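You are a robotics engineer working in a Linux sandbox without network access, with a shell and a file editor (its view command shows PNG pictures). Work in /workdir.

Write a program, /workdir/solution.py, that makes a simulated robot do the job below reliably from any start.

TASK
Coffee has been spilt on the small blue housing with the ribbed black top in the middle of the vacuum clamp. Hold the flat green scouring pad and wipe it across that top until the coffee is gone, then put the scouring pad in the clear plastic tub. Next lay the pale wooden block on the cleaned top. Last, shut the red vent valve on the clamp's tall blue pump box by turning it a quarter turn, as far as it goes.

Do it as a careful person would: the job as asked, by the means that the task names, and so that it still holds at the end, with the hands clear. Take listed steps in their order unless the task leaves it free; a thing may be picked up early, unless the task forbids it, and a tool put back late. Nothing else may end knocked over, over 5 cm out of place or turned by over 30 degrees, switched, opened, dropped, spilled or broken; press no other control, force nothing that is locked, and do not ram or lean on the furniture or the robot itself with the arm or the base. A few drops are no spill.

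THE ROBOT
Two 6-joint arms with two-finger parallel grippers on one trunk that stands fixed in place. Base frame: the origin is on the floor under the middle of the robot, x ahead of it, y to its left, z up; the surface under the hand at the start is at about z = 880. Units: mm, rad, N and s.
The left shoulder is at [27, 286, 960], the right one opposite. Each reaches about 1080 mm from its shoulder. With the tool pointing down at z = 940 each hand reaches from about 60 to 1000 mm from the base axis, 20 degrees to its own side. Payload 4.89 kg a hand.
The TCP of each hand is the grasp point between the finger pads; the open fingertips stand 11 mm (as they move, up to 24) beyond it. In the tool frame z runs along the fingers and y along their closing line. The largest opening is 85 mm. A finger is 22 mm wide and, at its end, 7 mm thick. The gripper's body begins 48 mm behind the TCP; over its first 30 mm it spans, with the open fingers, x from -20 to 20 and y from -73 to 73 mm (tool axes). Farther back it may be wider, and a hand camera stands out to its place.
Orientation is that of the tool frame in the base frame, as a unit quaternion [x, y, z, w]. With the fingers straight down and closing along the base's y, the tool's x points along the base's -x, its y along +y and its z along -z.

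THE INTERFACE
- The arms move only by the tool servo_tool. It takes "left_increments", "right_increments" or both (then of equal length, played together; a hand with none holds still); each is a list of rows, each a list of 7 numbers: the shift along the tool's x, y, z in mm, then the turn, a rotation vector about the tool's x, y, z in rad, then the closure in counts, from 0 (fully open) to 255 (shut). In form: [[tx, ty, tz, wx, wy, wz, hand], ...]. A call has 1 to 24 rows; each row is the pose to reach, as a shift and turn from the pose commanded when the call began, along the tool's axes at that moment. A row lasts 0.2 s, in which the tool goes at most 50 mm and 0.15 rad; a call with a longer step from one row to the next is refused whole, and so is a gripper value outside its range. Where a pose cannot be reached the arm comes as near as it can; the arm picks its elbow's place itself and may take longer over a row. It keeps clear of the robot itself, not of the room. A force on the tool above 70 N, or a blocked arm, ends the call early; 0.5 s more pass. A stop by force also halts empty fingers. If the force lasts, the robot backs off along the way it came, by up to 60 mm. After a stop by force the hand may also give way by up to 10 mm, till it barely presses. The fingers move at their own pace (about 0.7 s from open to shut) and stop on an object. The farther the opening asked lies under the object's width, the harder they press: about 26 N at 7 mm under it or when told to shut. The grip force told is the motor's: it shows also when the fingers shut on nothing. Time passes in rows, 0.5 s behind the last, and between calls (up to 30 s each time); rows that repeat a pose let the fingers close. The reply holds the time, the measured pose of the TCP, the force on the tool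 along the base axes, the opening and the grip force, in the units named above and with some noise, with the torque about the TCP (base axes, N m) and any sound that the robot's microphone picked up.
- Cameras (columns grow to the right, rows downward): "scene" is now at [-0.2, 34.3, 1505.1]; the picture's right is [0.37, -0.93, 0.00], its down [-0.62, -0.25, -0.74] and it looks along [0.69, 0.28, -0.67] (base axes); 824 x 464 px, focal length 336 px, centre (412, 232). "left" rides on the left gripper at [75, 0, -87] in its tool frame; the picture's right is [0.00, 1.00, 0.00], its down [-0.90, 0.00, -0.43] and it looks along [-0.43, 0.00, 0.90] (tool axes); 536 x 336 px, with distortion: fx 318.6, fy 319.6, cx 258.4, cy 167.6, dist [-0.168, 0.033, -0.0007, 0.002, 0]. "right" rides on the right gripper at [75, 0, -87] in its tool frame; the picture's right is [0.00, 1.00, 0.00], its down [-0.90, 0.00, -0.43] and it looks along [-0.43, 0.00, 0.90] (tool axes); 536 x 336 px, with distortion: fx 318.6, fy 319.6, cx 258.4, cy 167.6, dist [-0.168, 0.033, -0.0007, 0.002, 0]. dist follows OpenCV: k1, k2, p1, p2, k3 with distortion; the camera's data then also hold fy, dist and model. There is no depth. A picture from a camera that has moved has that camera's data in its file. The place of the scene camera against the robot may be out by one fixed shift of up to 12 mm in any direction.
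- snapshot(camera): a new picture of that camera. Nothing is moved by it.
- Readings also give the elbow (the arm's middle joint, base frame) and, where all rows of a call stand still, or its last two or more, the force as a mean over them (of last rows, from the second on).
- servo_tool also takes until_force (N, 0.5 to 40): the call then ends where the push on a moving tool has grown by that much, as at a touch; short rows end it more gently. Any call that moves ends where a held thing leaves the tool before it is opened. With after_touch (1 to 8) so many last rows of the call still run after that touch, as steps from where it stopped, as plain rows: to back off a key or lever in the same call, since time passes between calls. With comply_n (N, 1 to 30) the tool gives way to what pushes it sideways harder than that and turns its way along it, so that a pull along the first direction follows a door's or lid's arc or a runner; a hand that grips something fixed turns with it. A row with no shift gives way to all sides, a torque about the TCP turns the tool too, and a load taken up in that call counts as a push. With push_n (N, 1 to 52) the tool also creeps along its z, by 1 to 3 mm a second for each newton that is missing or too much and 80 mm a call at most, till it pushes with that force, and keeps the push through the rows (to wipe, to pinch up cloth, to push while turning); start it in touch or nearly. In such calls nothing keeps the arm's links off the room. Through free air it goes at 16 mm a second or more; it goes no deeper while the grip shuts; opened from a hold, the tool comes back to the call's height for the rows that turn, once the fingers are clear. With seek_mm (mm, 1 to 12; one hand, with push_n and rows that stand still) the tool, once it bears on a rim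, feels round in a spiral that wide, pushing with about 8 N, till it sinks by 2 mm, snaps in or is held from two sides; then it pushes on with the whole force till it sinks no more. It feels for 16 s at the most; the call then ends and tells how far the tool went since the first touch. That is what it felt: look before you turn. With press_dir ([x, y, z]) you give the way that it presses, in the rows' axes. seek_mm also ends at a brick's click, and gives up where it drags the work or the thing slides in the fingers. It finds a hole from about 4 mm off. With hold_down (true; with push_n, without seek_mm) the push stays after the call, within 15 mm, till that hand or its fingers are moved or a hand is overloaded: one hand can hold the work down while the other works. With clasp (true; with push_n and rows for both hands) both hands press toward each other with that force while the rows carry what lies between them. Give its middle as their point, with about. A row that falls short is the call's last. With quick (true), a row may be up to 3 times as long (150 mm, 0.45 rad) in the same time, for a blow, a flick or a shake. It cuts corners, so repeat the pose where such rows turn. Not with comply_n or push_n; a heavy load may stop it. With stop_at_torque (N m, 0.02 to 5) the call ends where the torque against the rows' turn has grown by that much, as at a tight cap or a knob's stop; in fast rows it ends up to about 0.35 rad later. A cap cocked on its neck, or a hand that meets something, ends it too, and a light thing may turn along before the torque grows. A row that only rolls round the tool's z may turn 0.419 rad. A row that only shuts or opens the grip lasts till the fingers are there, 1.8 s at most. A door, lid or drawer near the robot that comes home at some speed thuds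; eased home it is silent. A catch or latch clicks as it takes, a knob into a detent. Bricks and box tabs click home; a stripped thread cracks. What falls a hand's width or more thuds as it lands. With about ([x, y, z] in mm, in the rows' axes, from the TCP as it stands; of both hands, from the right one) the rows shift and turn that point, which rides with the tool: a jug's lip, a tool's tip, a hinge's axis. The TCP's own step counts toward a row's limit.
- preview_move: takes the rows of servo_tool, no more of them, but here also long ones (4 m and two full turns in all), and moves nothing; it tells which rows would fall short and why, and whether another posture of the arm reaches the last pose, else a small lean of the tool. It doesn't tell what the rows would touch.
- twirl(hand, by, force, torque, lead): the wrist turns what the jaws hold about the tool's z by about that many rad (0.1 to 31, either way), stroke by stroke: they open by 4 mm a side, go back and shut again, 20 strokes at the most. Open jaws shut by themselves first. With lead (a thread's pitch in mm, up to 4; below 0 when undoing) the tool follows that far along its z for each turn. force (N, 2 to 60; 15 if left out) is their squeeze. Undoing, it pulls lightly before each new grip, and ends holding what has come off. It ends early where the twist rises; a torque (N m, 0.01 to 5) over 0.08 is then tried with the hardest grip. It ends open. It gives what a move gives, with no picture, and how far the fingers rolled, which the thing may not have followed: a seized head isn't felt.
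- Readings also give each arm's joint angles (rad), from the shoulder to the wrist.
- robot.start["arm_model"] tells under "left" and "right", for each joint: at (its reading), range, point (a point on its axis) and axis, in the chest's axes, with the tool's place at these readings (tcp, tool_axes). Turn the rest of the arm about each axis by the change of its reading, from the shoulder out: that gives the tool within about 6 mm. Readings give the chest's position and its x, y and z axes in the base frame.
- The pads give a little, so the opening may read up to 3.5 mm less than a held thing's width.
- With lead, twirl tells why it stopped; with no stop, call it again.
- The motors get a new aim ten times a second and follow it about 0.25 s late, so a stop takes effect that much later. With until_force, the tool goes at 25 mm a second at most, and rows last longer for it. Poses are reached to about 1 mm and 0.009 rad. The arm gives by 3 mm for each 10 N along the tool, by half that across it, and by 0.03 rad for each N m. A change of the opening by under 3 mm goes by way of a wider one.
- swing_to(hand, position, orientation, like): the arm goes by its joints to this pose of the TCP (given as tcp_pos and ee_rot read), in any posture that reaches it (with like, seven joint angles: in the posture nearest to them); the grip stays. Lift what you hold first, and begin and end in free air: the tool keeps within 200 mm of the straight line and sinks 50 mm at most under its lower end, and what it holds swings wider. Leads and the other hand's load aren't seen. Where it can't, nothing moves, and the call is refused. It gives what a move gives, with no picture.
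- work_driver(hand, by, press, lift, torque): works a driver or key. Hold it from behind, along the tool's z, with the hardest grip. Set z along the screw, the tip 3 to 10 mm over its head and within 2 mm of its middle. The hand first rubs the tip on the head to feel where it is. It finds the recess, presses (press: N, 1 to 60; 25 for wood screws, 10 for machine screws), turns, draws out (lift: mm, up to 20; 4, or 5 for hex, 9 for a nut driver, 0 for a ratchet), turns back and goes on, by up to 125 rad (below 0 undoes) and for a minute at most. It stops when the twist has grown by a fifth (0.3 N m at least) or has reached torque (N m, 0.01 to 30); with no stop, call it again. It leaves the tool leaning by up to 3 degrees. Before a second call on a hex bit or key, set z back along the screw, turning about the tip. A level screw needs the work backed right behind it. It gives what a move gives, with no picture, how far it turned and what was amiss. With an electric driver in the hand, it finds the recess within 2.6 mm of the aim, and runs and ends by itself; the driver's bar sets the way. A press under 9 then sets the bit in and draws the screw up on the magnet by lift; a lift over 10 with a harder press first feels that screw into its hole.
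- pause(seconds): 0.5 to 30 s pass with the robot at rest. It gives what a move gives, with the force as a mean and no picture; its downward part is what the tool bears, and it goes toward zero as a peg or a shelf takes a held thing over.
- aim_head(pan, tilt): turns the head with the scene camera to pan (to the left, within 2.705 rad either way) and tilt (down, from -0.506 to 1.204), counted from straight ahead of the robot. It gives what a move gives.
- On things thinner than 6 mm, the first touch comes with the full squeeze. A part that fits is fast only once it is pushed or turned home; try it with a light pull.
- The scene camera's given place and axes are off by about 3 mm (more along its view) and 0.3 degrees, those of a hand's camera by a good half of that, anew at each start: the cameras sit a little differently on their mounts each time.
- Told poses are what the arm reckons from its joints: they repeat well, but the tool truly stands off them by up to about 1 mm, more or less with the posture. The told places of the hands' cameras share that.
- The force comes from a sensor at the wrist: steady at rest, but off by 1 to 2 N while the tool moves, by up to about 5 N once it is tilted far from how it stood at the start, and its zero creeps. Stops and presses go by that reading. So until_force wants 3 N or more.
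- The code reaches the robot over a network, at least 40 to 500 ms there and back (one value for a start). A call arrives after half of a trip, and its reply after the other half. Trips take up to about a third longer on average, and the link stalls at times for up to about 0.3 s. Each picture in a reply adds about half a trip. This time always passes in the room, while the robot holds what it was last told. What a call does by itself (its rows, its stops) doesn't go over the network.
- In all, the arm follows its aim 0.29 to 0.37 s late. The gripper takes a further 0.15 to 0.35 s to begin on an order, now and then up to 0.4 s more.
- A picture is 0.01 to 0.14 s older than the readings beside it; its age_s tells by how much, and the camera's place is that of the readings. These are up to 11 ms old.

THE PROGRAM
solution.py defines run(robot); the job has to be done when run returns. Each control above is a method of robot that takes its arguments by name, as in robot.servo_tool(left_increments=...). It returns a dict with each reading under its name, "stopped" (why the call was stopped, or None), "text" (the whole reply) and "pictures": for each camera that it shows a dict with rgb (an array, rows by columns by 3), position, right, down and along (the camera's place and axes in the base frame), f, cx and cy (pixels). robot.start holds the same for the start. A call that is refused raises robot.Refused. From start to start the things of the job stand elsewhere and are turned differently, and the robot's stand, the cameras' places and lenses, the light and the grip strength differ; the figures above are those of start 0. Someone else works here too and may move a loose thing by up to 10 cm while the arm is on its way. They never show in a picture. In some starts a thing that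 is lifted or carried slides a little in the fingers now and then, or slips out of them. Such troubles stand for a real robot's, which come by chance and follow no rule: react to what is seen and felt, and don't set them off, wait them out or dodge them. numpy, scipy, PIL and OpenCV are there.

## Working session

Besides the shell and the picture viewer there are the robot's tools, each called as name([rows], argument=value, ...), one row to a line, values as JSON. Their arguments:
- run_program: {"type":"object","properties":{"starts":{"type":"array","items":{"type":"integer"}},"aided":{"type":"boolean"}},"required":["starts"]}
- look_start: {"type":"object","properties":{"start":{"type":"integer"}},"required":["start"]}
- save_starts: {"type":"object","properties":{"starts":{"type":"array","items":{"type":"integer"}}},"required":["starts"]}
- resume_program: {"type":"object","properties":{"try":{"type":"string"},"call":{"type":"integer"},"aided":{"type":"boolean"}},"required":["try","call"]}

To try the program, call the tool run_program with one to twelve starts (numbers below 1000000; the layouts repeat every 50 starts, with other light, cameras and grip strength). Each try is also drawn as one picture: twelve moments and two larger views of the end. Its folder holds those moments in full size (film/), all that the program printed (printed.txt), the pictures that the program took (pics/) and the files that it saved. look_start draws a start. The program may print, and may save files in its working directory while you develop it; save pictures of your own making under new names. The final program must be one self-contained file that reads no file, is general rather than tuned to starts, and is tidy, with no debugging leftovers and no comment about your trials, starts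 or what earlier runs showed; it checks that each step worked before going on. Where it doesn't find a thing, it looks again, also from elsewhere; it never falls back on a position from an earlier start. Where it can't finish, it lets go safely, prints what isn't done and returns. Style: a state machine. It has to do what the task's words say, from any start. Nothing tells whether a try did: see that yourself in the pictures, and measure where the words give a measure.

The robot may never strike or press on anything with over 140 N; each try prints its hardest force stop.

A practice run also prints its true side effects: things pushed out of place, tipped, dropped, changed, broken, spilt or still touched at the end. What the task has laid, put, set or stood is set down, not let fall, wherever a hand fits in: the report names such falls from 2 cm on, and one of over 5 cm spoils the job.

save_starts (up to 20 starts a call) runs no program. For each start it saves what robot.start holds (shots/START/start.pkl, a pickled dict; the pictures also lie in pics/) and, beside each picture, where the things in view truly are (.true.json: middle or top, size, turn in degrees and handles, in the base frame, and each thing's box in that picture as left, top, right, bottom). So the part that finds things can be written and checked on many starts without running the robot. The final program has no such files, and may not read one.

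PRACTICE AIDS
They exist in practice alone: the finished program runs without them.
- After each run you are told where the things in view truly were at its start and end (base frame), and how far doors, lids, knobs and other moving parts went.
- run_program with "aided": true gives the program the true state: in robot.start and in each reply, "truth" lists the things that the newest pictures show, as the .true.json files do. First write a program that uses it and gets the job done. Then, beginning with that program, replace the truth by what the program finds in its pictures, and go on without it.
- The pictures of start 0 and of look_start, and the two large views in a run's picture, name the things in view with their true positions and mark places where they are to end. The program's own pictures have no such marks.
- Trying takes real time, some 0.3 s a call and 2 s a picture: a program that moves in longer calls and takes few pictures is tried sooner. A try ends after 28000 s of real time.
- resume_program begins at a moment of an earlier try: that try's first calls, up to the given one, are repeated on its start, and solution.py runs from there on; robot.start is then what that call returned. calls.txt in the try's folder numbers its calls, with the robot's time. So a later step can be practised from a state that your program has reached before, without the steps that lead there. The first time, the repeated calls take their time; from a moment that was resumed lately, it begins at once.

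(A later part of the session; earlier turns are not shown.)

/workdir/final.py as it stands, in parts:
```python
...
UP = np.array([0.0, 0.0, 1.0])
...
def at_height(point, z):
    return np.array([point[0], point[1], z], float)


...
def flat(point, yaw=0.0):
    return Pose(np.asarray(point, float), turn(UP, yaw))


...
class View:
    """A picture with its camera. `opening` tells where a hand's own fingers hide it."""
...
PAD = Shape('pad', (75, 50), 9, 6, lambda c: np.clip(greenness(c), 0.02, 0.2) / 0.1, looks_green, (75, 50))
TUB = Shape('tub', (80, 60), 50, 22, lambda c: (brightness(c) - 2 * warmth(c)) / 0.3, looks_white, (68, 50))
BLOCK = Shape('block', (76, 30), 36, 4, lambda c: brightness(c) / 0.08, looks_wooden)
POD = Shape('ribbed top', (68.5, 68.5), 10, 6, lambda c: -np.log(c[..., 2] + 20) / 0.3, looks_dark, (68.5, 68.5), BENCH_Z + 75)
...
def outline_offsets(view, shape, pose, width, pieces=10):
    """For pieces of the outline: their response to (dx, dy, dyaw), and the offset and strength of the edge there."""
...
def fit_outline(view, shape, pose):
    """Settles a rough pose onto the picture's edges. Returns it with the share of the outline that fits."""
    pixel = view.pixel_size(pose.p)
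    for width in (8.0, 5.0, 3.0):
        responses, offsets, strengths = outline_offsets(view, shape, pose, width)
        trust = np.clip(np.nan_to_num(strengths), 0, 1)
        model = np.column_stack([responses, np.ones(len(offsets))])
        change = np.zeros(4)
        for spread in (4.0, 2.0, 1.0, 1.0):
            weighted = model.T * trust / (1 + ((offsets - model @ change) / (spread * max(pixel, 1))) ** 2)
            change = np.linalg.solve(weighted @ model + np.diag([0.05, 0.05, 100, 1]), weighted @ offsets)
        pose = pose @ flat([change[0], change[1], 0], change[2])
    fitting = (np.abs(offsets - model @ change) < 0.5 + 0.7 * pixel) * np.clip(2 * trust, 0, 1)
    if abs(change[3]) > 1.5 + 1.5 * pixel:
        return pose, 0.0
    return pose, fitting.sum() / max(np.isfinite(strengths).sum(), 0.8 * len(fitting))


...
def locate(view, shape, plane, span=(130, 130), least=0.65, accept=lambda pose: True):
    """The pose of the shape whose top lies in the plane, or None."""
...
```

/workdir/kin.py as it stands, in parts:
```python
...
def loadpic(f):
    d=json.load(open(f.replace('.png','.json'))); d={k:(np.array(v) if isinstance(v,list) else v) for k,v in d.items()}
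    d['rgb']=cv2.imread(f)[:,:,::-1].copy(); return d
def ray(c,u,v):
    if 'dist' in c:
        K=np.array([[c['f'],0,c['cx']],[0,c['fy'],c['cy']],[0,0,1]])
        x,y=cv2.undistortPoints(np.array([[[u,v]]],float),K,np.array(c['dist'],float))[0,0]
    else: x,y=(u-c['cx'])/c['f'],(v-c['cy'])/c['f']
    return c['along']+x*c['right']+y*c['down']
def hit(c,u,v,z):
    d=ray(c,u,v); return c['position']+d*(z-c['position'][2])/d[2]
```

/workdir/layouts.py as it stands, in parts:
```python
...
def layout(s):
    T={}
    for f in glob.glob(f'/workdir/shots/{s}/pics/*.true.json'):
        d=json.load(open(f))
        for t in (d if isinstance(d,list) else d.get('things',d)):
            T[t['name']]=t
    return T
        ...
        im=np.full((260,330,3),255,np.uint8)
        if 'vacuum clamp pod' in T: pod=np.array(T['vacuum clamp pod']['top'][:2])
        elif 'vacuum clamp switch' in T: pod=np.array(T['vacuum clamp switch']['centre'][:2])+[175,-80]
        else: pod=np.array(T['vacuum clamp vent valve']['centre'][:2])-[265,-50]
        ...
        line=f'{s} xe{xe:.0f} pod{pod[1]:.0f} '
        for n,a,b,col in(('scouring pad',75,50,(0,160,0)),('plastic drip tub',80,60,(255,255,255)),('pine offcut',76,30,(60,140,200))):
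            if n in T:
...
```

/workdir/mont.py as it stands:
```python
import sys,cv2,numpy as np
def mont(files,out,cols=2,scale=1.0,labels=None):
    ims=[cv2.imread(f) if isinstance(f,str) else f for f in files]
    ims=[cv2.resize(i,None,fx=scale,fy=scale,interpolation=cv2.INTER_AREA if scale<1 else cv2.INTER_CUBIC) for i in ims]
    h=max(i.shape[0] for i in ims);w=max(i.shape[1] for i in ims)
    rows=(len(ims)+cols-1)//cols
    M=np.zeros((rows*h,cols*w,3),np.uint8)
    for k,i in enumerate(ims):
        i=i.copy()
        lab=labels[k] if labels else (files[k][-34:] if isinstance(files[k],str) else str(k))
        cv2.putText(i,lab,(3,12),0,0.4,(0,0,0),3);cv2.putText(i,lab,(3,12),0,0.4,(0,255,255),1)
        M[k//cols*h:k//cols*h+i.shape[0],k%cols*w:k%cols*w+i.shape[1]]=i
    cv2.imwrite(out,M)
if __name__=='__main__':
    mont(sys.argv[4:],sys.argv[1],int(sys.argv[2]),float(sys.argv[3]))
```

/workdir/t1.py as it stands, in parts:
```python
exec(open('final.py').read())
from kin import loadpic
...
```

View /workdir/runs/019_start23/film.png

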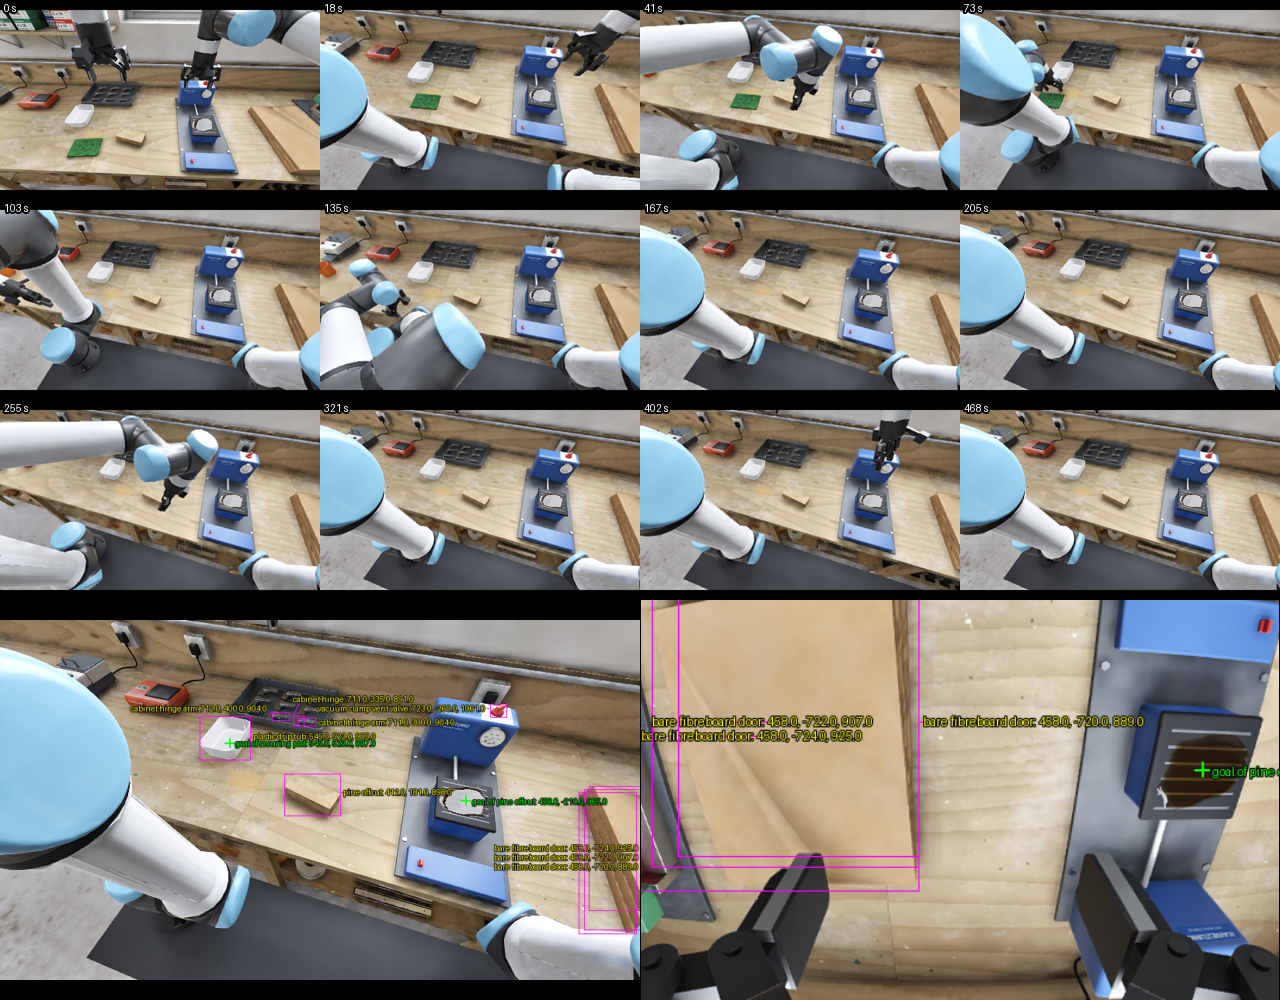

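```bash
cd /workdir && cat > t2.py <<'E'
exec(open('final.py').read().replace("> 1.5 + 1.5 * pixel","> 6"))
from kin import loadpic
import glob
from layouts import layout
for s in (2,4,6,7,12,23,27,36):
    T=layout(s); out=f'{s}: '
    for nm,sh in (('scouring pad',PAD),('plastic drip tub',TUB),('pine offcut',BLOCK)):
        c=at_height(T[nm]['centre'],sh.top)
        for f in sorted(glob.glob(f'runs/019_start{s}/pics/0[0-4]*_left.png')):
            v=View(loadpic(f),85)
            if np.linalg.norm(v.origin-c-240*UP)<30:
                p=locate(v,sh,flat(c),(30,30))
                if p:
                    r,o,st=outline_offsets(v,sh,p,6.0); o=np.median(o.reshape(4,10),1)
                    out+=f'{sh.name} {(o[0]+o[2])/2:.1f},{(o[1]+o[3])/2:.1f}  '; break
    print(out, T['scouring pad']['size'])
E
python3 t2.py
```

```text
2: pad -1.6,-1.3  tub -0.5,-0.3  block -1.3,-0.5   [150.0, 100.0, 9.0]
4: pad -0.1,-0.0  tub 1.0,0.7  block -0.0,0.2   [150.0, 100.0, 9.0]
6: pad -0.0,-0.3  tub 0.9,0.7  block -0.0,-0.3   [150.0, 100.0, 9.0]
7: pad -2.6,-1.8  tub -1.5,-1.0  block -2.2,-1.0   [150.0, 100.0, 9.0]
12: pad -3.0,-2.2  tub -1.9,-1.3  block -2.5,-1.1   [150.0, 100.0, 9.0]
23: pad -0.9,-0.8  tub 0.6,0.5  block -0.5,-0.0   [150.0, 100.0, 9.0]
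27: pad -1.8,-1.6  tub -0.3,-0.3  block -1.3,-0.5   [150.0, 100.0, 9.0]
36: pad -1.5,-1.3  tub -0.3,-0.0  block -1.3,-0.3   [150.0, 100.0, 9.0]
```

```bash
cd /workdir && for r in 018_start1 019_start2 019_start7 019_start27 019_start36; do grep HELD runs/$r/log.txt | cut -c1-50 | tr '\n' '|'; echo; grep -A4 "STATE check_tub" runs/$r/log.txt | grep snap | cut -c1-170; done; grep -A22 "STATE stow_pad" runs/019_start7/log.txt | grep "^   #" | cut -c1-130; grep -B3 -A1 "Dropped" runs/018_start1/log.txt | cut -c1-140
```

```text
  HELD d75 [-0.1  3.6 68.7] turn -0.4 cam [-0.2 -0|  HELD d75 [-0.4  3.6 69.8] turn -0.5 cam [-0.2 -0|  HELD d75 [-0.7  3.6 71.6] turn -1.1 cam [-0.2 -0|
  #118 snap left pad [513.0, 321.0, 913.0] y-149.0 t19 blk [755.0, 115.0, 898.0] y-13.0 t0 tub [526.0, 329.0, 905.0] y31.0 t0
  HELD d50 [-0.2  4.5 28.5] turn 0.0 cam [ 1.7 -1.|  HELD d50 [ 2.7  4.5 39.2] turn 0.2 cam [ 1.7 -1.|  HELD d50 [ 2.2  4.5 39.5] turn 0.6 cam [ 1.7 -1.|
  #82 snap left pad [560.0, 347.0, 913.0] y80.0 t19 blk [845.0, 88.0, 898.0] y-158.0 t0 tub [566.0, 362.0, 905.0] y83.0 t0
  HELD d75 [-0.   4.5 53. ] turn 0.1 cam [-0.3 -2.|  HELD d75 [-1.3  4.5 58.5] turn 0.5 cam [-0.3 -2.|  HELD d75 [-1.4  4.5 59.8] turn 0.5 cam [-0.3 -2.|
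  #187 snap left pad [473.0, 381.0, 915.0] y-15.0 t21 blk [365.0, 223.0, 898.0] y153.0 t0 tub [450.0, 387.0, 905.0] y166.0 t0
  HELD d75 [-28.    4.5  52.8] turn -0.2 cam [ 1.6|  HELD d75 [-24.3   4.5  59.6] turn -3.3 cam [ 1.6|  HELD d75 [-25.    4.5  60.8] turn -3.7 cam [ 1.6|
  #78 snap left pad [484.0, 450.0, 913.0] y140.0 t19 blk [882.0, 66.0, 898.0] y148.0 t0 tub [470.0, 459.0, 905.0] y138.0 t0
  HELD d75 [ 0.6  4.5 52.4] turn -0.2 cam [-0.4 -1|  HELD d75 [ 0.8  4.5 56.9] turn -0.0 cam [-0.4 -1|  HELD d75 [ 0.8  4.5 58.4] turn -0.1 cam [-0.4 -1|
  #96 snap left pad [510.0, 227.0, 915.0] y-144.0 t21 blk [560.0, 37.0, 898.0] y70.0 t0 tub [530.0, 241.0, 905.0] y36.0 t0
   #176 t278.0 l n24  [459.7, 95.0, 1091.9] F [1.6, 1.0, -1.2] w 4.3  
   #177 t283.5 l n24  [469.3, 284.0, 1094.6] F [1.3, -0.9, -0.9] w 4.3  
   #178 t286.7 l n12  [490.3, 374.1, 1082.6] F [1.6, -0.2, -0.3] w 4.3  
   #180 t291.1 l n17 {'until_force': 4} [491.8, 373.4, 999.7] F [1.1, 0.2, -0.3] w 4.3  
   #181 t294.2 l n12 {'until_force': 3} [491.6, 373.6, 980.6] F [1.6, -0.1, 0.5] w 4.3 row 12 (left hand): the force on the tool c
   #182 t295.9 l n5  [479.3, 377.3, 990.0] F [1.5, -0.3, -1.0] w 40.3  
   #183 t300.5 l n19  [551.8, 357.6, 993.0] F [1.4, 0.1, -0.8] w 40.3  
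   #184 t301.6 l n2  [565.7, 353.8, 1036.3] F [0.3, -0.6, -1.0] w 40.3  
   #186 t305.3 l n9  [447.8, 431.2, 1064.6] F [1.5, 0.7, -0.6] w 85.1  
   #188 t309.4 r n16  [380.3, -519.6, 1279.6] F [-0.1, 0.7, -0.4] w 85.1  
   #190 t311.7 l n7  [384.7, 262.1, 1049.9] F [1.5, 1.3, 0.4] w 85.1  
   #193 t316.2 l n16  [362.7, 222.0, 986.0] F [0.4, 0.1, 0.2] w 73.3  
   #195 t320.6 l n17 {'until_force': 5.0} [363.3, 222.9, 906.5] F [1.0, -0.4, 0.1] w 73.3  
   #196 t322.8 l n1  [363.3, 223.2, 906.4] F [1.0, 0.5, 0.3] w 60.1  
   #127 t221.1 l n1  [756.1, 115.2, 906.2] F [-0.2, 0.2, -0.1] w 60.2  
STATE lay_block #127 t221.1
   #129 t224.9 l n17  [618.2, -141.7, 1036.3] F [0.6, -0.4, -1.1] w 0.0 row 16 (left hand): the held thing left the tool; the commanded  
SETBACK Dropped it slipped out of the left hand
   #130 t226.3 l n1  [619.8, -140.0, 1036.6] F [0.0, -0.2, -0.8] w 19.8  
--
   #133 t235.6 r n17  [579.4, -170.7, 1134.8] F [-0.7, -0.6, -0.8] w 85.1  
  #134 snap right pad [513.0, 321.0, 913.0] y-149.0 t19 blk [672.0, 6.0, 898.0] y-22.0 t180 tub [526.0, 329.0, 905.0] y31.0 t0
  locate block None  
SETBACK Dropped the block is not on the top
STATE take_block #134 t235.6
--
   #149 t265.1 l n1  [674.8, 6.1, 906.4] F [0.6, 0.2, -0.7] w 60.2  
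STATE lay_block #149 t265.1
   #151 t267.7 l n14  [635.7, -88.3, 995.0] F [1.0, 0.2, -0.3] w 0.0 row 10 (left hand): the held thing left the tool; the commanded  
SETBACK Dropped it slipped out of the left hand
   #152 t269.1 l n1  [635.9, -87.8, 994.8] F [0.6, 0.5, -0.7] w 19.8  
--
   #155 t278.4 r n17  [579.0, -171.5, 1135.1] F [-0.5, -0.4, -0.5] w 85.1  
  #156 snap right pad [513.0, 321.0, 913.0] y-149.0 t19 blk [666.0, -38.0, 903.0] y-8.0 t170 tub [526.0, 329.0, 905.0] y31.0 t0
  locate block None  
SETBACK Dropped the block is not on the top
STATE take_block #156 t278.4
```

```bash
cd /workdir && cat > t3.py <<'E'
import glob,numpy as np
from kin import loadpic
from layouts import layout
from mont import mont
fs=[]
for r,s in (('019',2),('019',7),('019',27),('019',36)):
    c=np.array(layout(s)['plastic drip tub']['centre'])
    l=[f for f in sorted(glob.glob(f'runs/{r}_start{s}/pics/*_left.png')) if np.linalg.norm(loadpic(f)['position']-c-[0,0,265])<30]
    fs.append(l[-1])
print(fs); mont(fs,'pics/m.png',2,0.9)
E
python3 t3.py
```

```text
['runs/019_start2/pics/104_left.png', 'runs/019_start7/pics/220_left.png', 'runs/019_start27/pics/100_left.png', 'runs/019_start36/pics/120_left.png']
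```

View /workdir/pics/m.png

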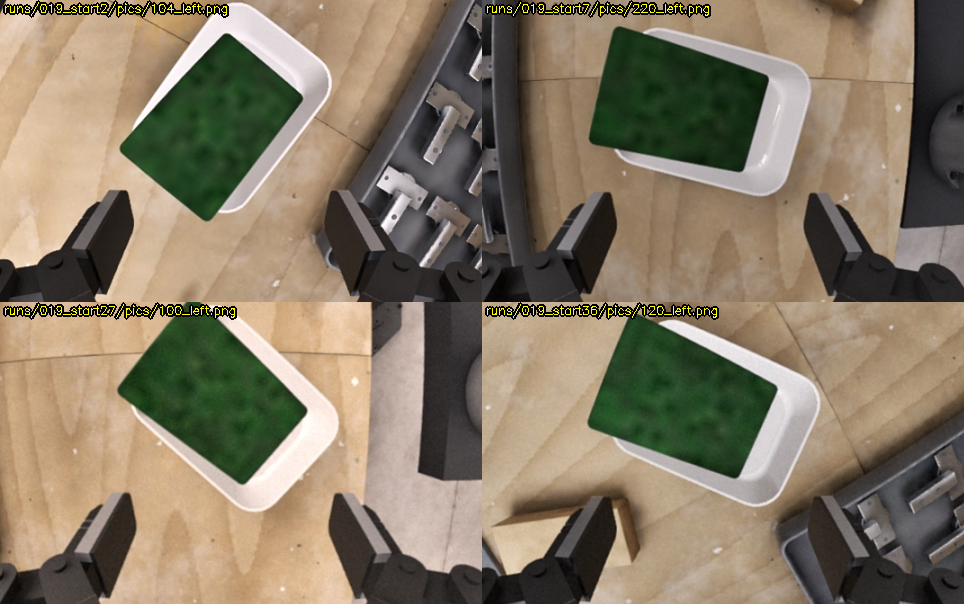

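```bash
cd /workdir && cat > t2.py <<'E'
exec(open('final.py').read().replace("> 1.5 + 1.5 * pixel","> 6"))
from kin import loadpic
import glob
from layouts import layout
for r,s in (('018',1),('019',2),('019',7),('019',27),('019',36)):
    T=layout(s); out=f'{s}: '
    pod=np.array(T['vacuum clamp pod']['top']) if 'vacuum clamp pod' in T else at_height(np.array(T['vacuum clamp switch']['centre'][:2])+[175,-80],965)
    for c,sh in ((pod,POD),(pod+36*UP,BLOCK)):
        for f in sorted(glob.glob(f'runs/{r}_start{s}/pics/*_right.png')):
            v=View(loadpic(f),85)
            if np.linalg.norm(v.origin-c-240*UP)<20:
                p=locate(v,sh,flat(c),(30,30))
                if p:
                    _,o,st=outline_offsets(v,sh,p,6.0); o=np.median(o.reshape(4,10),1)
                    out+=f'{sh.name} {(o[0]+o[2])/2:.1f},{(o[1]+o[3])/2:.1f}  '
    print(out)
print({k:(v.get('size'),v.get('centre',v.get('top'))) for k,v in layout(0).items() if 'clamp' in k or 'tray' in k})
E
python3 t2.py; python3 mont.py pics/m.png 2 1.1 runs/019_start7/pics/01[0-5]_right.png runs/019_start2/pics/00[6-9]_right.png  runs/019_start2/pics/01[0-5]_right.png runs/019_start7/pics/00[6-9]_right.png 2>&1 | tail -1
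```

```text
1: block -0.8,-0.0  
2: block -1.1,-0.3  
7: block -0.9,-0.0  
27: block -1.1,-0.0  
36: block -0.0,0.2  
{'vacuum clamp pod': ([140.0, 140.0], [508.0, -160.0, 965.0]), 'vacuum clamp vent valve': (None, [773.0, -210.0, 1061.0]), 'vacuum clamp switch': (None, [333.0, -80.0, 916.0])}
```

```bash
cd /workdir && sed -i 's/<20:/<45:/' t2.py && python3 t2.py; ls runs/019_start7/pics | grep right.png
```

```text
1: ribbed top 0.5,0.2  ribbed top 0.4,0.2  ribbed top 0.3,0.0  block -0.8,-0.0  
2: ribbed top 0.0,0.0  block -1.1,-0.3  
7: ribbed top 0.2,0.1  block -0.9,-0.0  
27: ribbed top -0.2,-0.4  block -1.1,-0.0  
36: ribbed top 0.9,0.9  block -0.0,0.2  
{'vacuum clamp pod': ([140.0, 140.0], [508.0, -160.0, 965.0]), 'vacuum clamp vent valve': (None, [773.0, -210.0, 1061.0]), 'vacuum clamp switch': (None, [333.0, -80.0, 916.0])}
000_right.png
008_right.png
012_right.png
194_right.png
205_right.png
242_right.png
246_right.png
257_right.png
```

View /workdir/pics/m.png

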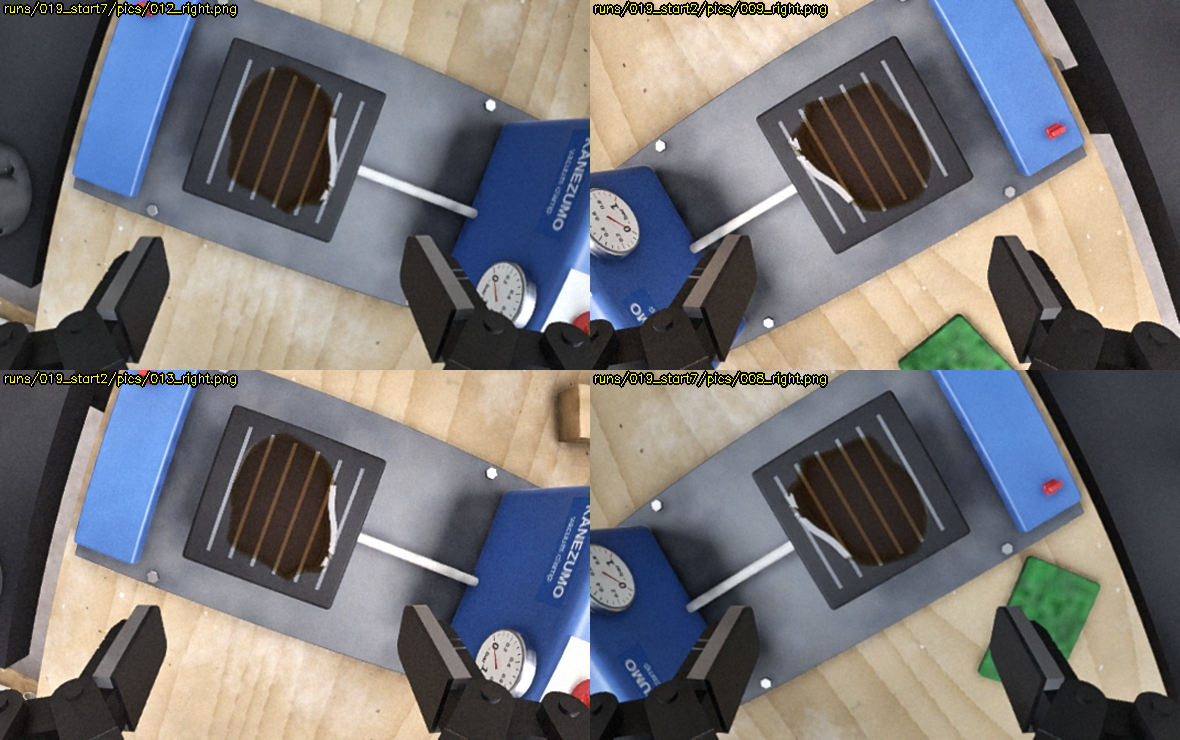

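```bash
cd /workdir && python3 - <<'E'
from kin import *
a=loadpic('runs/019_start7/pics/008_right.png'); b=loadpic('runs/019_start7/pics/012_right.png'); pod=np.array([458,-210,0])
A=lambda x,y:((x-590)/1.1,(y-370)/1.1); B=lambda x,y:(x/1.1,y/1.1)
def tri(p,q):
    d1,d2=ray(a,*p),ray(b,*q); t=np.linalg.lstsq(np.c_[d1,-d2],b['position']-a['position'],rcond=None)[0]; return a['position']+d1*t[0]-pod
for p in (A(1007,549),A(766,683)): print('bolt',(hit(a,*p,895)-pod).round())
for p in (B(153,210),B(490,105)): print('bolt',(hit(b,*p,895)-pod).round())
for z in (910,930,950): print('hose end',(hit(a,*A(690,607),z)-pod).round())
for z in (990,1010,1030): print('gauge',(hit(a,*A(617,578),z)-pod).round())
print(a['position'],b['position'])
E
```

```text
bolt [-110.  120.  895.]
bolt [198. 120. 895.]
bolt [-109. -117.  895.]
bolt [197. 118. 895.]
hose end [217.   2. 910.]
hose end [204.   2. 930.]
hose end [191.   3. 950.]
gauge [215. -51. 990.]
gauge [ 198.  -46. 1010.]
gauge [ 182.  -41. 1030.]
[ 451.2 -195.9 1259.4] [ 457.2 -208.  1261. ]
```

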